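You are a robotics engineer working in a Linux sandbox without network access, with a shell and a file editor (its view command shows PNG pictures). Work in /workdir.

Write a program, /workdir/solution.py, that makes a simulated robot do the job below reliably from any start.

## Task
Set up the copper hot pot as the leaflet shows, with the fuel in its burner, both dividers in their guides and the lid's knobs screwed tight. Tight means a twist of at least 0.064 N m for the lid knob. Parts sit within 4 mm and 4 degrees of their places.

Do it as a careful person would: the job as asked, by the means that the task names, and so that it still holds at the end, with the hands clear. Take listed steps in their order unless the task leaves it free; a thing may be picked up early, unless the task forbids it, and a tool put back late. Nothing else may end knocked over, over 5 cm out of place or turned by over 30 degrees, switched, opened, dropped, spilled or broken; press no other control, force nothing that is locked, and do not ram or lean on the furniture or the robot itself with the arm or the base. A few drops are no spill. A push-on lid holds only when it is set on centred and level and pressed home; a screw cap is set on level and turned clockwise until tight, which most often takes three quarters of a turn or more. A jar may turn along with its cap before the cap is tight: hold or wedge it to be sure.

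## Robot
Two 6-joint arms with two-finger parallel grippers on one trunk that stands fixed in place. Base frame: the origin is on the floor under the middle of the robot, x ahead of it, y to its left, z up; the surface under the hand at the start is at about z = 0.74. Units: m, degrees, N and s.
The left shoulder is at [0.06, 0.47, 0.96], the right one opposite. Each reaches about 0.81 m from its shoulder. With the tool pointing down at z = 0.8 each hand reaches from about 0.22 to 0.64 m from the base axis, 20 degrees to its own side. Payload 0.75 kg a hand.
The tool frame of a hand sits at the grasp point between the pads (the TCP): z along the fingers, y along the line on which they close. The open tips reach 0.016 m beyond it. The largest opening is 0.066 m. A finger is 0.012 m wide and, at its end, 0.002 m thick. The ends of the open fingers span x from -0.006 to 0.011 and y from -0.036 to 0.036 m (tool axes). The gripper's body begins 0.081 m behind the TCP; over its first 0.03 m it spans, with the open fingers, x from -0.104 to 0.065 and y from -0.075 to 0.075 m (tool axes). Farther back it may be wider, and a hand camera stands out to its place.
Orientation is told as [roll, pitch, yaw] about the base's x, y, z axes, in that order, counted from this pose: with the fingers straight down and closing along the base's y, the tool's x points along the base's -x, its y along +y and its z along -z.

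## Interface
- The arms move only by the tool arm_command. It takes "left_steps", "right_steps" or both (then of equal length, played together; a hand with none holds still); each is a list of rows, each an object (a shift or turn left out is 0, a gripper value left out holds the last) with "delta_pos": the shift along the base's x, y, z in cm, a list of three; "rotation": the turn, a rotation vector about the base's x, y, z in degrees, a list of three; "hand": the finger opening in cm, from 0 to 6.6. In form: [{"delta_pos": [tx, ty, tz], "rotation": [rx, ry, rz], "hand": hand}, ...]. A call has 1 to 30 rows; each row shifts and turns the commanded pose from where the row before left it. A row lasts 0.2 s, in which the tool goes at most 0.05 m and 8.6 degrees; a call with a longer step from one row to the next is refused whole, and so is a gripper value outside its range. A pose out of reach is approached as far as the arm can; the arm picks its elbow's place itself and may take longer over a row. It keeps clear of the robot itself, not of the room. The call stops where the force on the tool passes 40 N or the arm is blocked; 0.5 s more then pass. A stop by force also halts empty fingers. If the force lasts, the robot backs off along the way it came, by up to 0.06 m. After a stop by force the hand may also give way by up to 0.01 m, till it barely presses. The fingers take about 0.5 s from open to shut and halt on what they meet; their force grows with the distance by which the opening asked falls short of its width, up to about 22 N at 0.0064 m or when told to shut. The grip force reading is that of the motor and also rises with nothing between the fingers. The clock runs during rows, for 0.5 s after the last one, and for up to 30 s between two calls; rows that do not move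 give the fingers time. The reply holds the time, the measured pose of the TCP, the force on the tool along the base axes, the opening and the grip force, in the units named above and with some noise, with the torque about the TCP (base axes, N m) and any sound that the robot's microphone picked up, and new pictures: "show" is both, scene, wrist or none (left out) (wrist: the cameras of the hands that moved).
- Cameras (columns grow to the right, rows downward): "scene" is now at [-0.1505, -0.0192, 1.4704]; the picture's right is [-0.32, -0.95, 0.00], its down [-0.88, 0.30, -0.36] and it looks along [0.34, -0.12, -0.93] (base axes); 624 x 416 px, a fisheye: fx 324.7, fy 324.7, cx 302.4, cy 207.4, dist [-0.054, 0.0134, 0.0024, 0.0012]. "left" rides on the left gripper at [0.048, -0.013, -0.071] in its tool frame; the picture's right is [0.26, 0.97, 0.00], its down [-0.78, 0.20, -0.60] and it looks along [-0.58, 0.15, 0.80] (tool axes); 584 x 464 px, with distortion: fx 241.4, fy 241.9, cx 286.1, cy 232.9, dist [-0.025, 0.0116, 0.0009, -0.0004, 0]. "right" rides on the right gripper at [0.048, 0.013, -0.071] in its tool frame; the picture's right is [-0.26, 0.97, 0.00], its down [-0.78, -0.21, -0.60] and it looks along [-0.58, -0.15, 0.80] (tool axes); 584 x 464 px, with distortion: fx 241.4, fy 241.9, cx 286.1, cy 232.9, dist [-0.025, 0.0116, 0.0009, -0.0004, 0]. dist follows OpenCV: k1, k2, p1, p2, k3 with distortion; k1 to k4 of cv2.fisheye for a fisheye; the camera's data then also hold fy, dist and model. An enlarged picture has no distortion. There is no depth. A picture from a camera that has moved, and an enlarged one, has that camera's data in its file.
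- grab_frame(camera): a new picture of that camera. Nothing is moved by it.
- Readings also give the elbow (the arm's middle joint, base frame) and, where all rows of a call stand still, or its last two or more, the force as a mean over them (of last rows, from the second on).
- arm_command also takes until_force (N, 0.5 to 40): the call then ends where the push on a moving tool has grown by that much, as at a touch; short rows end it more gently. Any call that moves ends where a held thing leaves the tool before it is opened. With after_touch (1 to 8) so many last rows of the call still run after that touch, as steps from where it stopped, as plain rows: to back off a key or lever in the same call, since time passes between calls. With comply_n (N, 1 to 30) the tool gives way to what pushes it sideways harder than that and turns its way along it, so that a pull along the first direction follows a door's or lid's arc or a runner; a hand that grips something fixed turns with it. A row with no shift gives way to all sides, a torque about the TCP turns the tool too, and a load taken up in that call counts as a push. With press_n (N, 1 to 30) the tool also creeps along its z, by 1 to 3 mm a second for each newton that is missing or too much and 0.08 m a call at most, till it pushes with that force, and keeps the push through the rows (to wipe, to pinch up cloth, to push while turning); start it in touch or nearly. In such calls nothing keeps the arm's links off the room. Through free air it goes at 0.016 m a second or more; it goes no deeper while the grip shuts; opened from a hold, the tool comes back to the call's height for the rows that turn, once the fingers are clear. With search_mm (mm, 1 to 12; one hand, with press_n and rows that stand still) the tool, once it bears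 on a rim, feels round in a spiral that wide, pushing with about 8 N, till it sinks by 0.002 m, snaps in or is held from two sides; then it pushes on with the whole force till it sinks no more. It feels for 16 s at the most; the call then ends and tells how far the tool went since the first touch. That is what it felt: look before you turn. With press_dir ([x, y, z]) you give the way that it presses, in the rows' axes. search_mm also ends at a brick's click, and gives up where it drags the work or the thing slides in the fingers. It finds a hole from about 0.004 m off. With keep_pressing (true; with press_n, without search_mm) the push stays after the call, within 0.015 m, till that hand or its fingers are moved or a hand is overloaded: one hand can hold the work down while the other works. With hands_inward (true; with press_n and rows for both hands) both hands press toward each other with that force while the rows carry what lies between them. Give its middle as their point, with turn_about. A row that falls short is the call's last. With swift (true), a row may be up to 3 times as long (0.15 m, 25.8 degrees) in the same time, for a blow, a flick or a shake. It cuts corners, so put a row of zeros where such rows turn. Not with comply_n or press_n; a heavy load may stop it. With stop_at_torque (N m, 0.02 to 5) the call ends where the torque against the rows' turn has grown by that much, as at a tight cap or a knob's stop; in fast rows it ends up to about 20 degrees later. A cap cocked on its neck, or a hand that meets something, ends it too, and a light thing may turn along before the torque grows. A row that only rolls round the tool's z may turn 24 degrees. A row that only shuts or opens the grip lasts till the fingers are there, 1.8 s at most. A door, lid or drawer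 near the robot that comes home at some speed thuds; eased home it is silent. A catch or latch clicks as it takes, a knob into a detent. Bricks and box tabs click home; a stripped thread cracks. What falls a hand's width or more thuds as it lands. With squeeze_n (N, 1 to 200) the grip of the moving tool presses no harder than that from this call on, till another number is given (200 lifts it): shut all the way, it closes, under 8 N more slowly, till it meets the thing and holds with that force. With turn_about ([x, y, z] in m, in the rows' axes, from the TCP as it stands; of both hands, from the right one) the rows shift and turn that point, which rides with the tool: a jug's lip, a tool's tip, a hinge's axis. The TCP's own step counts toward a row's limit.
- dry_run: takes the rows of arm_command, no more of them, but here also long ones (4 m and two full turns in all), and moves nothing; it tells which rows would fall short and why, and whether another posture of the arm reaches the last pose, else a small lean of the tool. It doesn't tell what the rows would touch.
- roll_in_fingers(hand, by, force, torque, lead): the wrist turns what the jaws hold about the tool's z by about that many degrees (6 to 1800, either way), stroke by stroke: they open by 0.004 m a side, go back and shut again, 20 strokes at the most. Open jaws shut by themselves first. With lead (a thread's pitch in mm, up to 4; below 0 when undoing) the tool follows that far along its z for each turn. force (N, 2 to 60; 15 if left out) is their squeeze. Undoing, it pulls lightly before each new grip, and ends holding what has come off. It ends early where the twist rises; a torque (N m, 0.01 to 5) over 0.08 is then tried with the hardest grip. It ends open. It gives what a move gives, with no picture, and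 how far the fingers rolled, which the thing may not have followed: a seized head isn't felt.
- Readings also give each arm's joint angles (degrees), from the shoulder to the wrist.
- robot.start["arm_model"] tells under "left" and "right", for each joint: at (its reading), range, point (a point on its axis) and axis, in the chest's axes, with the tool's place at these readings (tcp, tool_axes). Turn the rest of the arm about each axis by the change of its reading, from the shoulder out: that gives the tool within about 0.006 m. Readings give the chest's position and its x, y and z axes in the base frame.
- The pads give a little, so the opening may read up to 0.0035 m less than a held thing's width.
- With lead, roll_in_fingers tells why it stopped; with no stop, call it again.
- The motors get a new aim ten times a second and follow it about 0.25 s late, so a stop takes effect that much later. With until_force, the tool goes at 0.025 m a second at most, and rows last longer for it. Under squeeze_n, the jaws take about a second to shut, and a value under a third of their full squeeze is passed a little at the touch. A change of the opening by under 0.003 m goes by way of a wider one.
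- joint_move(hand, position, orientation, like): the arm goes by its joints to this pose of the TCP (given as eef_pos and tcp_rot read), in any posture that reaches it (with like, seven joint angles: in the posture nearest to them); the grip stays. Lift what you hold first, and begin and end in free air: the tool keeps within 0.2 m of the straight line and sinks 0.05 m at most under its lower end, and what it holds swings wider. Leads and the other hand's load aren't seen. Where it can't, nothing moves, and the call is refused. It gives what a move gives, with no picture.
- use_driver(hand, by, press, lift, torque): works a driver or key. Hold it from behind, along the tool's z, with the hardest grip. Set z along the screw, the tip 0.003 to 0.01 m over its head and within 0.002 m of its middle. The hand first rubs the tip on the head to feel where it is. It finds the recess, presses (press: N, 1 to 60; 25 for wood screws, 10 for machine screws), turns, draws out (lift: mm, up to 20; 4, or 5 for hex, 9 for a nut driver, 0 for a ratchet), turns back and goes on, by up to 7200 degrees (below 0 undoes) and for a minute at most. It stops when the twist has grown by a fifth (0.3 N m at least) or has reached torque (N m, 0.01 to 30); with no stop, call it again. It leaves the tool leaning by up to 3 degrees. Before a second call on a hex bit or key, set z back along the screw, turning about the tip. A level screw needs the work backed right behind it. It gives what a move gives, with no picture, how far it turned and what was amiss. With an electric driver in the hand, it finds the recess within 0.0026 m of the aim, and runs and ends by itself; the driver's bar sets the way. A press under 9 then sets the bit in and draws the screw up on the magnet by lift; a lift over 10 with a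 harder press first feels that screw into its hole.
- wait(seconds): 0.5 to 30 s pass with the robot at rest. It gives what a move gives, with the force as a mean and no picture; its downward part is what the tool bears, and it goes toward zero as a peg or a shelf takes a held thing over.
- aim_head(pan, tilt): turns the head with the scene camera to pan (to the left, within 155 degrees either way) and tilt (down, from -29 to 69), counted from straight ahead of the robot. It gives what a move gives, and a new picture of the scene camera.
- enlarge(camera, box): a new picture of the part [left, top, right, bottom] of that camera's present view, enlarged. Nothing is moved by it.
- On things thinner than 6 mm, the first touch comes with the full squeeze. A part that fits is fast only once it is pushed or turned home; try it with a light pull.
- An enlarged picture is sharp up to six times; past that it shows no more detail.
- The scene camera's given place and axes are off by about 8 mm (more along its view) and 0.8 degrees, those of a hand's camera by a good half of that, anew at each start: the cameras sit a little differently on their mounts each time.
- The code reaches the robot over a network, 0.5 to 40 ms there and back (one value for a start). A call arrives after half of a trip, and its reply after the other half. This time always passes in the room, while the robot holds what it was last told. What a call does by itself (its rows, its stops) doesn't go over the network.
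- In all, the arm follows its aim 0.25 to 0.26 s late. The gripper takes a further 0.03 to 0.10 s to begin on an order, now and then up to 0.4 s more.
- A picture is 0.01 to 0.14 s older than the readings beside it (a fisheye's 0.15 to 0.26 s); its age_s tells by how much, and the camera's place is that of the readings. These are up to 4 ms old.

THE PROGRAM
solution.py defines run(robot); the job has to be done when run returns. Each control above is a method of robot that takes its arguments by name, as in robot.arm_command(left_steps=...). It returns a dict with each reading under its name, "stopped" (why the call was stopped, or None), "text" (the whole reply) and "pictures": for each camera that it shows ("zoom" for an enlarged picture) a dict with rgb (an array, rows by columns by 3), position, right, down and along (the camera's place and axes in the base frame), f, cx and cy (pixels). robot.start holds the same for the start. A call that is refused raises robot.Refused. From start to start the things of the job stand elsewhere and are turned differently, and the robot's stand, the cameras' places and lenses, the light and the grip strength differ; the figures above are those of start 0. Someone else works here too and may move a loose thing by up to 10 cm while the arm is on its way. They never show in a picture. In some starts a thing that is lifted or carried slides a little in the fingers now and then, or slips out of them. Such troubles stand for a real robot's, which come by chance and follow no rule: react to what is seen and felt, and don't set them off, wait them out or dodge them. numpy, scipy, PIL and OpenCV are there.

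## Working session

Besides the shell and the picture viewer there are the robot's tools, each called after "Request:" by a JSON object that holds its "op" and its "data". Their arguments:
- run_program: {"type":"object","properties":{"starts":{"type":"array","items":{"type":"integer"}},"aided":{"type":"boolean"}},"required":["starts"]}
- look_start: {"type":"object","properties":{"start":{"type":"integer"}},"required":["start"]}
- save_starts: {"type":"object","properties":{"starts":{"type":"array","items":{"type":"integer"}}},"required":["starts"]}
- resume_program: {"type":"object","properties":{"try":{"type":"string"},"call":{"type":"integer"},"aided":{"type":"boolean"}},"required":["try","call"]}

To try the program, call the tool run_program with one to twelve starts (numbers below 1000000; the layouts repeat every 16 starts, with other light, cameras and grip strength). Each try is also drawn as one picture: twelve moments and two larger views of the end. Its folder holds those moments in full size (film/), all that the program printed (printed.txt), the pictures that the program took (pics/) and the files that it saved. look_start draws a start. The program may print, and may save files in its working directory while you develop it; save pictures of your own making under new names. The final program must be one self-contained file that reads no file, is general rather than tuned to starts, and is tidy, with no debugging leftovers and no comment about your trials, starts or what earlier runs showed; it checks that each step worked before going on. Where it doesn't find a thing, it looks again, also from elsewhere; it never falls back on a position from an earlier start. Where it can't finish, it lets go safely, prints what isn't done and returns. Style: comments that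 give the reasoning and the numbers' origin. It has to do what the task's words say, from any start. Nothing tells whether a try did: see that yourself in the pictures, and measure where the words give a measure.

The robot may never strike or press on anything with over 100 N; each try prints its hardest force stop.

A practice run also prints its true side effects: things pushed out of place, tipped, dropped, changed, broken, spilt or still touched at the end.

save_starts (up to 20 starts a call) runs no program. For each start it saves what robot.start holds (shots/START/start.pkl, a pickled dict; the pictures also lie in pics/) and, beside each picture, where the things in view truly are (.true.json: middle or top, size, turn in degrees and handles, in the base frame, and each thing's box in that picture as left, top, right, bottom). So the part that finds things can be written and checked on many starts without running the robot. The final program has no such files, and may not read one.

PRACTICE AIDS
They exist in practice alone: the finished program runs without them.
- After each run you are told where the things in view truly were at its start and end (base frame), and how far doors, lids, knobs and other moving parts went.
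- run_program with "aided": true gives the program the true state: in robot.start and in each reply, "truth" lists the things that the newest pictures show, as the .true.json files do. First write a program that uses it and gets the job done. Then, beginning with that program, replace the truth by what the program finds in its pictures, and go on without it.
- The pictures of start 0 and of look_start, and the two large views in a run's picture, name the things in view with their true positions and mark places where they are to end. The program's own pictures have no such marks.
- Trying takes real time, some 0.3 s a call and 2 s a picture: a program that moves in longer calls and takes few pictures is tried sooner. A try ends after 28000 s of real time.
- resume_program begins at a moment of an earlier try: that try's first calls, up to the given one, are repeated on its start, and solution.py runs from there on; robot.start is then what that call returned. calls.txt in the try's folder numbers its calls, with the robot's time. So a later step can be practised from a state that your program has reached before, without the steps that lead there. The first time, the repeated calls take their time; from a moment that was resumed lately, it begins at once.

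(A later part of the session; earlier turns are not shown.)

```bash
cd /workdir && cat src/70_handling.py src/80_job.py; cat solution.py; cat dev/harness.py dev/lib.py dev/rp.py dev/ed.py
```

```text
# ---------------------------------------------------------------- picking and placing

class Goal:
    """A pose for a part: on the table, or riding on the part `parent`."""

    def __init__(self, T, parent=None, is_seat=False, free=True):
        self.parent, self.is_seat = parent, is_seat
        self.free = free    # the part may be turned any way about its axis
        self.local = inverse(parent.T) @ T if parent else T

    @property
    def T(self):
        return self.parent.T @ self.local if self.parent else self.local


class Hands:
    """The arms at work. Every approach is made in stages, with a look after each."""

    def __init__(self, table):
        self.table, self.arms = table, table.arms

    def go(self, arm, goal, opening=None):
        """Take the hand to `goal`, or to as low over it as is safe, and set the fingers there."""
        poses = route(arm, self.table, goal, max(arm.opening, opening or 0))
        arm.glide(*poses, step=(26 if arm.held else 40) * MM, opening=opening)

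    def rest(self, but=None):
        for arm in self.arms:
            if arm is not but and np.abs(arm.q - arm.rest).max() > 8 * DEG:
                self.go(arm, arm.true_pose(arm.rest))

    def travel(self, arm, goal, opening=None):
        self.rest(but=arm)
        self.go(arm, goal, opening)

    def calibrate(self, arm):
        """Look at the table from five postures, to learn the errors of the arm's readings."""
        for x, y, z, yaw, tilt in ((0.30, 0.40, 0.96, -10, -10), (0.36, 0.30, 0.94, -70, -10),
                                   (0.33, 0.10, 0.92, -10, 0), (0.38, 0.04, 0.92, -50, 20),
                                   (0.38, 0.20, 0.94, 50, 0)):
            self.travel(arm, tool_pose([x, y * arm.sign, z], yaw * arm.sign * DEG, tilt * DEG))
            self.table.look(arm)
        if len(arm.sightings) < 3:
            raise Trouble(f"the {arm.side} hand's camera does not recognise the table")

    def take_hold(self, arm, part, grasp):
        kind, table = part.kind, self.table
        top = apply(part.T, kind.skin)[:, 2].max() - apply(part.T @ grasp, TIP)[2]
        self.travel(arm, shifted(part.T @ grasp, (top + 35 * MM) * UP), kind.opening)
        table.make_sure(part, table.look(arm, part))
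        arm.glide(shifted(part.T @ grasp, (top + 7 * MM) * UP))
        table.look(arm, part)
        arm.settle(shifted(part.T @ grasp, (top + 6 * MM) * UP), across=1, up=3, turn=1.5)
        arm.glide(shifted(part.T @ grasp, 1.5 * MM * UP), step=4 * MM)
        table.look(arm, part)
        arm.settle(part.T @ grasp, across=0.7, up=0.9, turn=0.8)
        if length(apply(arm.hand.T, TIP) - apply(part.T @ grasp, TIP)) > 3.5 * MM:
            raise Trouble(f"the fingers do not get round the {kind.name}")
        arm.grip(0, squeeze_n=200)
        if abs(arm.opening - kind.width) > min(3 * MM, 0.6 * kind.width):
            raise Trouble(f"the fingers missed the {kind.name}")
        hold = inverse(arm.hand.T) @ part.T
        arm.held, arm.hold = part, shifted(hold, -apply(hold @ grasp, TIP) * [0, 1, 0])    # the pads centre it
        part.seated = False

    def check_hold(self, arm):
        kind = arm.held.kind
        if arm.opening < 0.4 * kind.width:
            raise Trouble(f"the {kind.name} has slipped out of the fingers")

    def pick(self, arm, part, grasp):
        self.take_hold(arm, part, grasp)
        arm.load = part.kind.weight
        arm.glide(shifted(arm.hand.T, 20 * MM * UP), step=4 * MM)
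        self.check_hold(arm)
        self.table.look(arm)

    def let_go(self, arm):
        """Take the strain off the arm, open the fingers and draw them up past the part."""
        part = arm.held
        arm.load = 0.0
        arm.relax()
        arm.held, part.anchor = None, part.T
        arm.grip(part.kind.opening)
        top = apply(part.T, part.kind.skin)[:, 2].max() - apply(arm.hand.T, TIP)[2]
        arm.glide(shifted(arm.hand.T, (top + 15 * MM) * UP), step=5 * MM)

    def touch_down(self, arm, T):
        """Lower the hand to T, and on in steps of 3 mm (about 3 N) till it no longer follows."""
        for beyond in (1.5, 4.5, 7.5):
            before = arm.hand.at[2]
            arm.glide(shifted(T, -beyond * MM * UP), step=2.5 * MM, touching=True)
            behind = (arm.hand.at[2] - T[2, 3]) / MM + beyond
            if behind > 6 or (behind > 2.5 and before - arm.hand.at[2] < 1.2 * MM):
                break

    def lower(self, arm, goal):
        """Carry the held part to a goal and lower it in; the fingers keep their hold."""
        part, table = arm.held, self.table
        kind, relief = part.kind, Relief(table.obstacles(but=part))
        depth, play, drop = (kind.depth, kind.play, kind.drop) if goal.is_seat else (0, 6 * MM, 0)
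        turns = TURNS if goal.free else TURNS[::12]
        prices = [effort(arm, relief, kind, shifted(goal.T, (drop + 2 * MM) * UP) @ turn, inverse(arm.hold), GIVE / 2)
                  for turn in turns]
        if min(prices) == np.inf:
            raise Trouble(f"the {kind.name} cannot be set down as it is held")
        turn = turns[int(np.argmin(prices))]

        def over(height, aside=0.0):
            return shifted(goal.T @ pose([0, aside, 0]) @ turn @ inverse(arm.hold), height * UP)

        def look():
            self.check_hold(arm)
            table.look(arm, goal.parent, with_head=goal.parent is not None)

        def line_up(height, aside=0.0):
            arm.glide(over(height, aside), step=5 * MM)
            for _ in range(4):
                look()
                miss = twist_between(part.T, over(height, aside) @ arm.hold)
                if length(miss[:2]) < play / 3 and length(miss[3:5 if goal.free else 6]) < 1.3 * DEG:
                    break
                arm.settle(over(height, aside), play / 4 / MM, up=1.5, turn=0.8, point=arm.hold[:3, 3], pulses=8)

        self.travel(arm, over(depth + 15 * MM))
        look()
        if kind is LID and goal.parent:    # its collar passes the chimney's bead from 42 to 23 mm up
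            line_up(47 * MM)
            line_up(33 * MM)
        for aside in (0, 0, 0.7 * play, -0.7 * play):
            line_up(depth + 3.5 * MM, aside)
            entered = max(depth - 8 * MM, drop)
            if entered > 5 * MM:    # a deep seat is tried with its first stretch
                arm.glide(over(entered, aside), step=2 * MM, touching=True)
            else:
                self.touch_down(arm, over(0, aside))
            look()
            if part.at[2] - goal.T[2, 3] < depth - 3.5 * MM or not depth:
                break
        else:
            raise Trouble(f"the {kind.name} does not go in")
        if entered > 5 * MM and not drop:
            self.touch_down(arm, over(0, aside))

    def inspect(self, arm, part):
        """Measure a part from its side with the hand's camera, and from the front with the head's."""
        side = np.array([-0.02, (0.09 + 0.7 * part.kind.radius) * arm.sign, 0.03])
        self.travel(arm, tool_pose(part.centre + side, -80 * DEG * arm.sign, 5 * DEG), WIDE_OPEN)
        self.table.look(arm, part, with_head=True, doubtful=True)
        part.anchor = part.T

    def place(self, arm, goal):
        part = arm.held
        self.lower(arm, goal)
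        self.let_go(arm)
        part.T = shifted(aligned(part.T, UP, UP), (goal.T[2, 3] - part.at[2]) * UP)
        self.inspect(arm, part)

    def drag(self, arm, part, grasp, shift):
        """Pull a heavy part over the table. The soft arm trails, so it is sent on by as much."""
        self.take_hold(arm, part, grasp)
        end = shifted(arm.hand.T, shift)
        lead = 0.0
        for _ in range(4):
            arm.glide(shifted(end, min(lead, 25 * MM) * unit(shift)), step=4 * MM, touching=True)
            behind = (end[:3, 3] - arm.hand.at) @ unit(shift)
            if behind < 3 * MM:
                break
            lead += 0.7 * behind
        part.T = resting(part.kind, rot_z(yaw_of(part.T)), self.table.floor_at(part.at))
        arm.hold = inverse(arm.hand.T) @ part.T
        self.let_go(arm)
        self.inspect(arm, part)


# ---------------------------------------------------------------- the job

class Job:
    def __init__(self, table, hands):
        self.table, self.hands, self.arms = table, hands, table.arms
        self.base, self.site = table.part(BASE), None

    # -- where things go

    def choose_site(self):
        """Where to build. Upright fingers reach 0.55 m from the shoulder, and the left hand needs
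        them for the far divider and knob; the right hand reaches 0.62 m with little lean.
        The base is pulled no farther than that calls for."""
        table, start, best = self.table, self.base.at, (np.inf, self.base.at)
        least = min(-table.into_trays(start) - MM, BASE.radius + 6 * MM)
        for site in [start] + cells_over(start[:2] - [0.33, 0.15], start[:2] + [0.06, 0.15], 6 * MM):
            left, right = (length((site - arm.shoulder)[:2]) for arm in self.arms)
            price = (length(site - start) / 0.1 + 0.3 * (site is not start)
                     + (max(left - 0.495, 0) / 0.01) ** 2 + (max(right - 0.59, 0) / 0.04) ** 2
                     + (max(BASE.radius + 6 * MM - table.into_table(site), 0) / 0.008) ** 2)
            if price < best[0] and all(-table.into_trays(p) >= least for p in np.linspace(start, site, 12)):
                best = min(best, (price + 0.5 * len(self.in_the_way(site)), site), key=lambda b: b[0])
        return best[1]

    def from_track(self, place, site):
        """How far a place is from the base's way to the site."""
        return length((np.linspace(self.base.at, site, 30) - place)[:, :2]).min() - BASE.radius

    def in_the_way(self, site):
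        ahead = unit(site - self.base.at)
        return [p for p in self.table.known if p is not self.base and (p.centre - self.base.at)[:2] @ ahead[:2] > 0
                and self.from_track(p.centre, site) < p.kind.radius + 8 * MM]

    def seats(self, kind, parent):
        """The places of a kind of part on the part under it."""
        if kind is POT:    # turned so that dividers and knobs are equally far for the left arm
            axes = rot_z(self.arms[0].bearing(parent.at) - 45 * DEG - yaw_of(parent.T))
            return [parent.T @ pose(kind.seat, axes)]
        return [parent.T @ turn @ pose(kind.seat) for turn in TURNS[::24 // LEAFLET_ORDER.count(kind)]]

    def scene_when_due(self, part):
        """The part that this one goes on, and all else that will stand about when its turn comes."""
        earlier = LEAFLET_ORDER[:LEAFLET_ORDER.index(part.kind)]
        stack = {BASE: self.base if self.base.seated else Part(BASE, pose(self.site))}
        for kind in earlier[1:]:
            real = self.table.part(kind)
            stack[kind] = real if real.seated else Part(kind, self.seats(kind, stack[kind.on])[0])
        others = [b for b in self.table.obstacles(but=part) if b.kind not in earlier]
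        return stack[part.kind.on], Relief(others + list(stack.values()))

    def free_seat(self, part, parent):
        """Of two seats the farther comes first, while the way to it is open."""
        taken = [p.at for p in self.table.known if p.kind is part.kind and p.seated]
        free = [T for T in self.seats(part.kind, parent) if all(length(T[:3, 3] - at) > 0.03 for at in taken)]
        T = max(free, key=lambda T: T[0, 3] + (length(T[:3, 3] - part.at) < 0.02))
        return Goal(T, parent, is_seat=True, free=part.kind.is_round)

    def free_spots(self, part, relief):
        """Flat, open places on the table and trays, clear of the base's way; handy ones first."""
        table, kind, spots = self.table, part.kind, []

        def price(place):
            reach = min(length((place - arm.shoulder)[:2]) for arm in self.arms)
            return (length((place - part.at)[:2]) + 2 * max(reach - 0.48, 0) + 2 * max(0.33 - reach, 0)
                    + 3 * max(0.18 - length(place - self.site), 0) * (kind not in (CUP, FUEL, RING)))

        for place in sorted(cells_over(*AREA, 0.02), key=price):
            if (table.into_table(place) > kind.radius + 25 * MM
                    and self.from_track(place, self.site) > kind.radius + 20 * MM
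                    and all(length(place - spot) > 45 * MM for spot in spots)
                    and relief.lifts(kind.skin + table.floor_at(place))[2] < 11 * MM):
                spots.append(place)
                yield Goal(pose(table.floor_at(place)))

    # -- how they get there

    def plan(self, part, must_move=False):
        """The next move of a part: (price of its whole way, arm, grasp, goal). The goal is its
        seat, or a stop on the way where it can be taken up again, by either hand, more easily."""
        kind, ways = part.kind, grasps(part.kind)
        parent, later = self.scene_when_due(part)

        def rate(relief, T):
            return efforts(self.arms, relief, kind, T, ways)

        def best(picks, targets):
            price, (arm, way, turn), goal = min(((*best_move(kind, picks, places, goal.free), goal)
                                                 for goal, places in targets), key=lambda move: move[0])
            return price, self.arms[arm], TURNS[turn] @ ways[way], goal

        seat = self.free_seat(part, parent)
        targets = [(seat, rate(later, shifted(seat.T, (kind.drop + MM) * UP)))]
        if kind is KNOB:    # only upright fingers can screw it on; leaning ones can leave it on the lid
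            targets[0][1][:, 1:] = np.inf
            for turn in TURNS[3::6]:
                stop = Goal(parent.T @ turn @ pose(KNOB.seat), parent)
                there = rate(later, stop.T)
                targets.append((stop, there + best(there, targets[:1])[0] + 1))
        move = best(rate(later, part.T), targets)
        if must_move or move[0] > min(places.min() for _, places in targets) + EASY:
            now, tried = Relief(self.table.obstacles(but=part)), 0
            picks = rate(now, part.T)
            move = (np.inf,) + move[1:] if must_move else move
            for stop in self.free_spots(part, now) if picks.min() < np.inf and kind is not DIVIDER else ():
                onward = best(rate(later, stop.T), targets)[0] + 2 + 3 * length(stop.T[:3, 3] - part.at)
                move = min(move, best(picks, [(stop, rate(now, stop.T) + onward)]), key=lambda m: m[0])
                tried += 1
                if tried >= (8 if move[0] < np.inf else 40):
                    break
        if move[0] == np.inf:
            raise Trouble(f"no hand can get the {kind.name} to its place")
        return move

    def move(self, part, price, arm, grasp, goal):
        self.hands.pick(arm, part, grasp)
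        self.hands.place(arm, goal)
        if goal.is_seat:
            self.confirm(part, goal.T)

    def confirm(self, part, seat):
        """A part that has caught on a rim stands 6 mm or more too high on one side."""
        off = inverse(seat) @ part.T
        high = off[2, 3] + part.kind.radius * tilt_of(off)
        turned = 0 if part.kind.is_round or part.kind is POT else abs(wrapped(yaw_of(off), np.pi))
        part.seated = bool(length(off[:2, 3]) < 3.5 * MM and high < 3.5 * MM and turned < 2.5 * DEG)
        if not part.seated:
            raise Trouble(f"the {part.kind.name} does not sit right")
        level = seat @ pose(off[:3, 3] * [1, 1, 0], rot_z(yaw_of(off)))
        part.T = part.anchor = aligned(level, UP, UP)

    def pull_base(self):
        """Pull the base one stretch toward the site, by the leading point of its outer ring;
        held anywhere else it swivels."""
        base, ways = self.base, grasps(BASE)
        relief, shift = Relief(self.table.obstacles(but=base)), (self.site - base.at) * [1, 1, 0]
        base.T = base.anchor = pose(base.at, rot_z(np.arctan2(shift[1], shift[0]) - 90 * DEG))
        pulls = []
        for stretch in (0.11, 0.07, 0.04):
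            pull = shift / np.ceil(length(shift) / stretch)
            for arm, way, turn in itertools.product(self.arms, ways, (0, 1, -1)):
                price = max(effort(arm, relief, BASE, shifted(base.T, s * pull) @ TURNS[turn], way)
                            for s in np.linspace(0, 1, 6))
                pulls.append((price + abs(turn) - 20 * length(pull), arm, TURNS[turn] @ way, pull))
        price, arm, grasp, pull = min(pulls, key=lambda p: p[0])
        if price == np.inf:
            raise Trouble("no hand can pull the base within reach")
        self.hands.drag(arm, base, grasp, pull)

    def step(self, part):
        """Do the next thing that leads to this part being in its place."""
        if part is self.base:
            self.site = self.choose_site()
            if length((self.site - part.at)[:2]) < 8 * MM:
                part.seated = True
            elif blockers := self.in_the_way(self.site):
                self.move(blockers[0], *self.plan(blockers[0], must_move=True))
            else:
                self.pull_base()
            return
        if part.kind is STAND:    # from here on the hot pot is tall: clear away what it would shut in
            for late in self.table.known:
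                if late.kind in (KNOB, PIPE, CAP):
                    move = self.plan(late)
                    if not move[-1].parent:
                        return self.move(late, *move)
        self.move(part, *self.plan(part))

    def work(self):
        for _ in range(40):
            part = next((p for p in self.table.parts if not p.seated), None)
            if part is None:
                return
            try:
                self.step(part)
            except Trouble as trouble:
                if "not where" not in str(trouble):
                    raise
                self.hands.rest()
                self.table.update()


def prepare(robot):
    arms = [Arm(robot, side) for side in ("left", "right")]
    for arm in arms:
        arm.jump(arm.rest)
    table = Table(robot, arms)
    table.survey()
    hands = Hands(table)
    for arm in arms[::-1]:
        hands.calibrate(arm)
    return Job(table, hands)


def run(robot):
    prepare(robot).work()
import sys; sys.path.insert(0,'/workdir/dev')
import harness as H
from harness import *
def run(robot):
  R,job=begin(robot); T=job.table; hands=job.hands; arm=job.arms[0]; lid=T.part(LID)
  g=lambda a:pose(0,rot_z(a*DEG))@pose([0,0,.007+TIP[2]],FINGERS_DOWN)
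  mid=wrapped(yaw_of(lid.T)/DEG+90,180); KNOB.width=22.5*MM; J=np.eye(6)[5]*DEG
  def tell(tag):
        k,l=true_of(knob),true_of(lid); H.L(tag,'tz',arm.reply['left_torque'][2],'lag %.2f'%((arm.aim-arm.q)[5]/DEG),'op %.1f'%(arm.opening/MM),arm.reply['left_gripper_force'],'yaw %.1f'%(yaw_of(arm.hand.T@pose(0,FINGERS_DOWN))/DEG),k and (k['foot_top_z'],k['yaw']),l and l['yaw'])
  for which,knob in enumerate(sorted((p for p in T.parts if p.kind is KNOB),key=lambda p:p.at[0])):
    knob.T=knob.anchor=pose(knob.at)
    hands.take_hold(arm,knob,g(mid+40)); arm.held=None; knob.seated=True
    try:
     if which==0:
      for stroke in range(12):
        arm.grip(0,rows=1,squeeze_n=4); arm.play([arm.aim+J*80]); arm.grip(31*MM,rows=1); arm.play([arm.aim-J*80])
      for sq in(3,3,4,6,8,12,16,200):
        arm.grip(0,squeeze_n=sq,show='wrist'); tell('shut %d'%sq)
        for i in range(4):
            arm.play([arm.aim+J*2*(k+1) for k in range(10)],show='wrist'); tell('   turn')
        rep=R.wait(seconds=1); H.L('   wait',{k:v for k,v in rep.items() if 'left' in k and('torque' in k or 'mean' in k or 'force' in k)})
        arm.grip(31*MM); arm.play([arm.aim-J*80])
     else:
      q0=arm.aim.copy()
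      for k in range(14):
        rep=R.roll_in_fingers(hand='left',by=(80,80,160)[k] if k<3 else 80,force=10,torque=0.075,lead=0.8); arm.note(rep); arm.aim=arm.q-arm.sag(arm.q)
        H.L([l for l in rep['text'].split('\n') if not l.startswith(('left_','right_','chest','head','t:','left joints'))],'q6 %.1f'%((arm.q-q0)[5]/DEG),rep['left_eef_pos'])
        R.grab_frame(camera='left'); tell('rolled')
        d=(arm.q-q0)[5]/DEG
        if abs(d)>5:
            ax=arm.forward(arm.q)[:3,2]; arm.note(R.arm_command(left_steps=[{'rotation':(-ax*d/12).tolist()}]*12))
      return
    except Trouble: pass
    arm.glide(shifted(arm.hand.T,.04*UP))
"""dev wrapper: logging, overlays, state snapshots for resume"""
import os
os.environ['OMP_NUM_THREADS']='1'
import lib, traceback
from lib import *
from PIL import Image
cv2.setNumThreads(1)
KN={'base':BASE,'cup':CUP,'tablet':FUEL,'ring':RING,'stand':STAND,'pot':POT,'divider':DIVIDER,'lid':LID,'pipe':PIPE,'cap':CAP,'knob':KNOB}
def nm(p): return p.kind.name.split()[-1] if p else '-'
def f1(v,u=MM): return '['+' '.join('%.1f'%x for x in np.asarray(v)/u)+']'
class Spy:
    replay=0
    def __init__(s,r): s.r=r; s.start=r.start; s.Refused=r.Refused; s.n=0; s.truth=None; s.t=r.start['t']; s.log=open('log.txt','w',buffering=1); s.t0=time.time()
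    def __getattr__(s,k):
        f=getattr(s.r,k)
        def g(**kw):
            rep=f(**kw); s.n+=1; s.t=rep.get('t',s.t)
            for p in list((rep.get('pictures') or {}).values())[:1]: pickle.dump(dict(p,rgb=cv2.imencode('.png',p['rgb'],[16,1])[1]),open('shot_%04d.pkl'%s.n,'wb'))
            if rep.get('truth'): s.truth=rep['truth']
            snd=[l for l in rep['text'].split('\n') if 'sound' in l.lower() or 'heard' in l.lower()]
            if snd or rep.get('stopped'): L('   !!',snd,rep.get('stopped'))
            return rep
        return g
R=None
def L(*a): print('%d'%R.n,*a,file=R.log)
SHARED={k:v for k,v in vars(lib).items() if isinstance(v,Kind) or v is PLATE}
class P(pickle.Pickler):
    def persistent_id(s,o): return 'R' if o is R else 'big' if isinstance(o,np.ndarray) and o.size>200000 else next((k for k,v in SHARED.items() if v is o),None) if isinstance(o,(Kind,Part)) else None
class U(pickle.Unpickler):
    def persistent_load(s,k): return R if k=='R' else SHARED.get(k)
def mend(T):
    for a in T.arms: a.__dict__.setdefault('unknown',np.linalg.inv(np.eye(30)+sum(s[3].T@s[3] for s in a.sightings)))
def load_state(f):
    n,job=U(open(f,'rb')).load()
    for p in job.table.parts: p.solids=p.kind.solids
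    mend(job.table)
    return n,job
def snapshot(job):
    rep=R.wait(seconds=0.5); P(open('state_%04d_%.1f.pkl'%(R.n,rep['t']),'wb')).dump((R.n,job))
def true_of(p):
    c=[t for t in R.truth or [] if KN.get(t['name'].split()[-1]) is p.kind]
    return min(c,key=lambda t:length(np.array(t['centre'])-p.centre)) if c else None
def wrap(cls,name,before=None,after=None):
    if not hasattr(cls,name): return
    f=getattr(cls,name)
    def g(self,*a,**k):
        c=before(self,*a,**k) if before else None; out=None
        try: out=f(self,*a,**k); return out
        finally:
            if after: after(c,out,self,*a,**k)
    setattr(cls,name,g)
VIEWS=[]
_vi=View.__init__
def vi(s,*a): _vi(s,*a); VIEWS.append(s); del VIEWS[:-2]
View.__init__=vi
def look_b(T,arm,target=None,with_head=False,doubtful=None,**k): VIEWS.clear(); P(open('pre_%04d.pkl'%(R.n+1+with_head),'wb')).dump((T,arm,target,with_head,doubtful,k)); return arm.hand.T@pose(TIP),arm.hold,target.T if target else None
def look_a(c,out,T,arm,target=None,with_head=False,doubtful=None,**k):
    views=list(VIEWS); d=twist_between(c[0],arm.hand.T@pose(TIP)); s='   look hand%s %.1fd'%(f1(d[:3]),length(d[3:])/DEG)
    M=lambda p:'/'.join('%.2f'%Outline(v,p,T.screens).match() for v in views)
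    if target: s+=' | %s m%s d%s'%(nm(target),M(target),f1(target.at-c[2][:3,3]))
    p=arm.held or (doubtful and target)
    if p:
        s+=' | %s m%s tilt%.1f'%(nm(p),M(p),tilt_of(p.T)/DEG)
        if arm.held: d=twist_between(c[1],arm.hold); s+=' dh%s %.1fd'%(f1(d[:3]),length(d[3:])/DEG)
        if target and target is not p:
            s+=' rel%s'%f1(p.centre-target.centre); a,b=true_of(p),true_of(target)
            if a and b: s+=' err%s tt%s'%(f1(p.centre-target.centre-np.array(a['centre'])+b['centre']),a['tilt'])
    L(s)
    if not R.replay:
        pickle.dump(R.truth,open('truth_%04d.pkl'%R.n,'wb')); return
    near=[b for b in T.known if length(b.at-arm.hand.at)<.25]
    ims=[overlay(v,near,T.screens) for v in views]
    if ims:
        h=max(i.shape[0] for i in ims); Image.fromarray(np.hstack([np.pad(i,((0,h-i.shape[0]),(0,0),(0,0))) for i in ims])).save('look_%04d.jpg'%R.n,quality=88)
wrap(Table,'look',look_b,look_a)
def settle_a(c,out,arm,T,*a,point=TIP,**k):
    d=twist_between(T@pose(point),arm.hand.T@pose(point))
    if R.n>c or not out: L('   settle',out,R.n-c,f1(d[:3]),'%.1fd'%(length(d[3:])/DEG))
wrap(Arm,'settle',lambda *a,**k:R.n,settle_a)
wrap(Arm,'grip',None,lambda c,o,arm,op,*a,**k:L('   grip %.1f -> %.1f'%(op/MM,arm.opening/MM)))
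wrap(Arm,'play',lambda arm,*a,**k:(arm.q,arm.aim),lambda c,o,arm,aims,*a,**k:pickle.dump(dict(n=R.n,side=arm.side,q0=c[0],aim0=c[1],aims=np.array(aims),q=arm.q,load=arm.load,held=nm(arm.held),force=arm.reply[arm.side+'_contact_force'],torque=arm.reply[arm.side+'_torque']),open('trace.pkl','ab')))
def desc(T): return '%d/%d'%(round(np.arctan2(-T[0,1],T[1,1])/DEG),round(np.arcsin(-T[2,0])/DEG))
wrap(Hands,'take_hold',lambda H,arm,part,grasp,*a,**k:L('  take',arm.side,nm(part),f1(part.at),desc(part.T@grasp)))
wrap(Hands,'lower',lambda H,arm,goal,*a,**k:L('  lower',nm(arm.held),'on',nm(goal.parent),goal.is_seat,f1(goal.T[:3,3])))
wrap(Job,'confirm',lambda J,part,seat:L('  confirm',nm(part),f1((inverse(seat)@part.T)[:3,3]),'tilt %.1f yaw %.1f'%(tilt_of(inverse(seat)@part.T)/DEG,wrapped(yaw_of(inverse(seat)@part.T),np.pi)/DEG)))
def step_b(J,part): snapshot(J); L('STEP',nm(part),'t=%.0f real=%.0f cpu=%.0f'%(R.t,time.time()-R.t0,time.process_time()))
wrap(Job,'step',step_b)
_ti=Trouble.__init__
def ti(s,*a): _ti(s,*a); R and L('TROUBLE',*a)
Trouble.__init__=ti
def begin(robot):
    global R
    R=Spy(robot)
    if robot.start['t']>0:
        f=sorted(glob.glob('/workdir/runs/*/state_*_%.1f.pkl'%robot.start['t']))[-1]; R.n,job=load_state(f); print('resumed',f); return R,job
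    return R,None
def run(robot):
    R,job=begin(robot)
    try: job.work() if job else lib.run(R)
    except Exception: print(traceback.format_exc()[-300:]); L(traceback.format_exc())
    print('calls',R.n,'real %.0f s cpu %.0f'%(time.time()-R.t0,time.process_time()))
import glob,pickle,sys,json,time
sys.path.insert(0,'/workdir/dev')

for _f in sorted(glob.glob('/workdir/src/*.py')):
    exec(compile(open(_f).read(),_f,'exec'),globals())
from plot import plot,grid
def overlay(view,bodies,others=(),scale=1,gap=5,crop=None,gamma=0.8):
    im=view.picture['rgb']; im=(255*(im/255)**gamma).astype('u1')
    im=cv2.resize(im,None,fx=scale,fy=scale,interpolation=cv2.INTER_CUBIC)
    for b in bodies:
        o=Outline(view,b,others,gap)
        if len(o)<8: continue
        o.match(); w=o.misses(max(1.0,0.4*MM/o.pixel))[1]
        for p,k in zip((o.pixels+.5)*scale-.5,w):
            cv2.circle(im,(int(p[0]*16),int(p[1]*16)),10,(0,255,255) if k>0.4 else (255,0,255),-1,cv2.LINE_AA,4)
    return im
"""offline replay of looks: rp.py run first last"""
import harness as H
from harness import *
class FR:
    replay=1; n=0; truth=None; log=sys.stdout
    def arm_command(s,**k): return dict(s.reply,stopped=None,pictures={'left':s.pics[0],'right':s.pics[0]})
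    def enlarge(s,**k): return {'pictures':{'zoom':s.pics[1]}}
H.R=FR()
def numbers(run): return sorted(int(f[-8:-4]) for f in glob.glob(f'/workdir/runs/{run}/pre_*.pkl'))
@functools.lru_cache(None)
def picmap(run):
    d=f'/workdir/runs/{run}/'
    calls=[int(l.split()[0]) for l in open(d+'calls.txt') if l.split()[3:4] and l.split()[3] in('grab_frame','enlarge','aim_head')]
    fs=sorted((f for f in glob.glob(d+'pics/*.png') if not os.path.basename(f).startswith('000')),key=lambda f:int(os.path.basename(f).split('_')[0]))
    return dict(zip(calls[::-1],fs[::-1]))
def pic(run,n):
    f=f'/workdir/runs/{run}/shot_{n:04d}.pkl'
    if os.path.exists(f): p=pickle.load(open(f,'rb')); return dict(p,rgb=cv2.imdecode(p['rgb'],1))
    f=picmap(run)[n]; return dict(json.load(open(f[:-3]+'json')),rgb=np.array(Image.open(f).convert('RGB')))
def get(run,n):
    T,arm,target,with_head,doubtful,k=U(open(f'/workdir/runs/{run}/pre_{n:04d}.pkl','rb')).load()
    for p in T.parts: p.solids=p.kind.solids
    H.R.reply=arm.reply; H.mend(T)
    f=f'/workdir/runs/{run}/truth_{n:04d}.pkl'
    H.R.pics=[pic(run,m) for m in range(n-bool(with_head),n+1)]; H.R.truth=pickle.load(open(f,'rb')) if os.path.exists(f) else None; H.R.n=n
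    return T,arm,(arm,target,with_head,doubtful),k
def replay(run,n):
    T,arm,a,k=get(run,n); os.makedirs('/tmp/rp',exist_ok=True); os.chdir('/tmp/rp')
    try: T.look(*a,**k)
    except Trouble: pass
    return T,arm,list(H.VIEWS)
if __name__=='__main__':
    run=sys.argv[1]
    for n in numbers(run):
        if int(sys.argv[2])<=n<=int(sys.argv[3]): replay(run,n)
import glob
def path(n): return glob.glob('/workdir/src/%s_*.py'%n)[0] if isinstance(n,int) else n
def sub(n,*pairs):
    p=path(n); s=open(p).read()
    for a,b in zip(pairs[::2],pairs[1::2]):
        assert a in s,(p,a); s=s.replace(a,b)
    open(p,'w').write(s)
def between(n,a,b,text):
    p=path(n); s=open(p).read(); i=s.index(a); j=s.index(b,i) if b else len(s); open(p,'w').write(s[:i]+text+s[j:])
```

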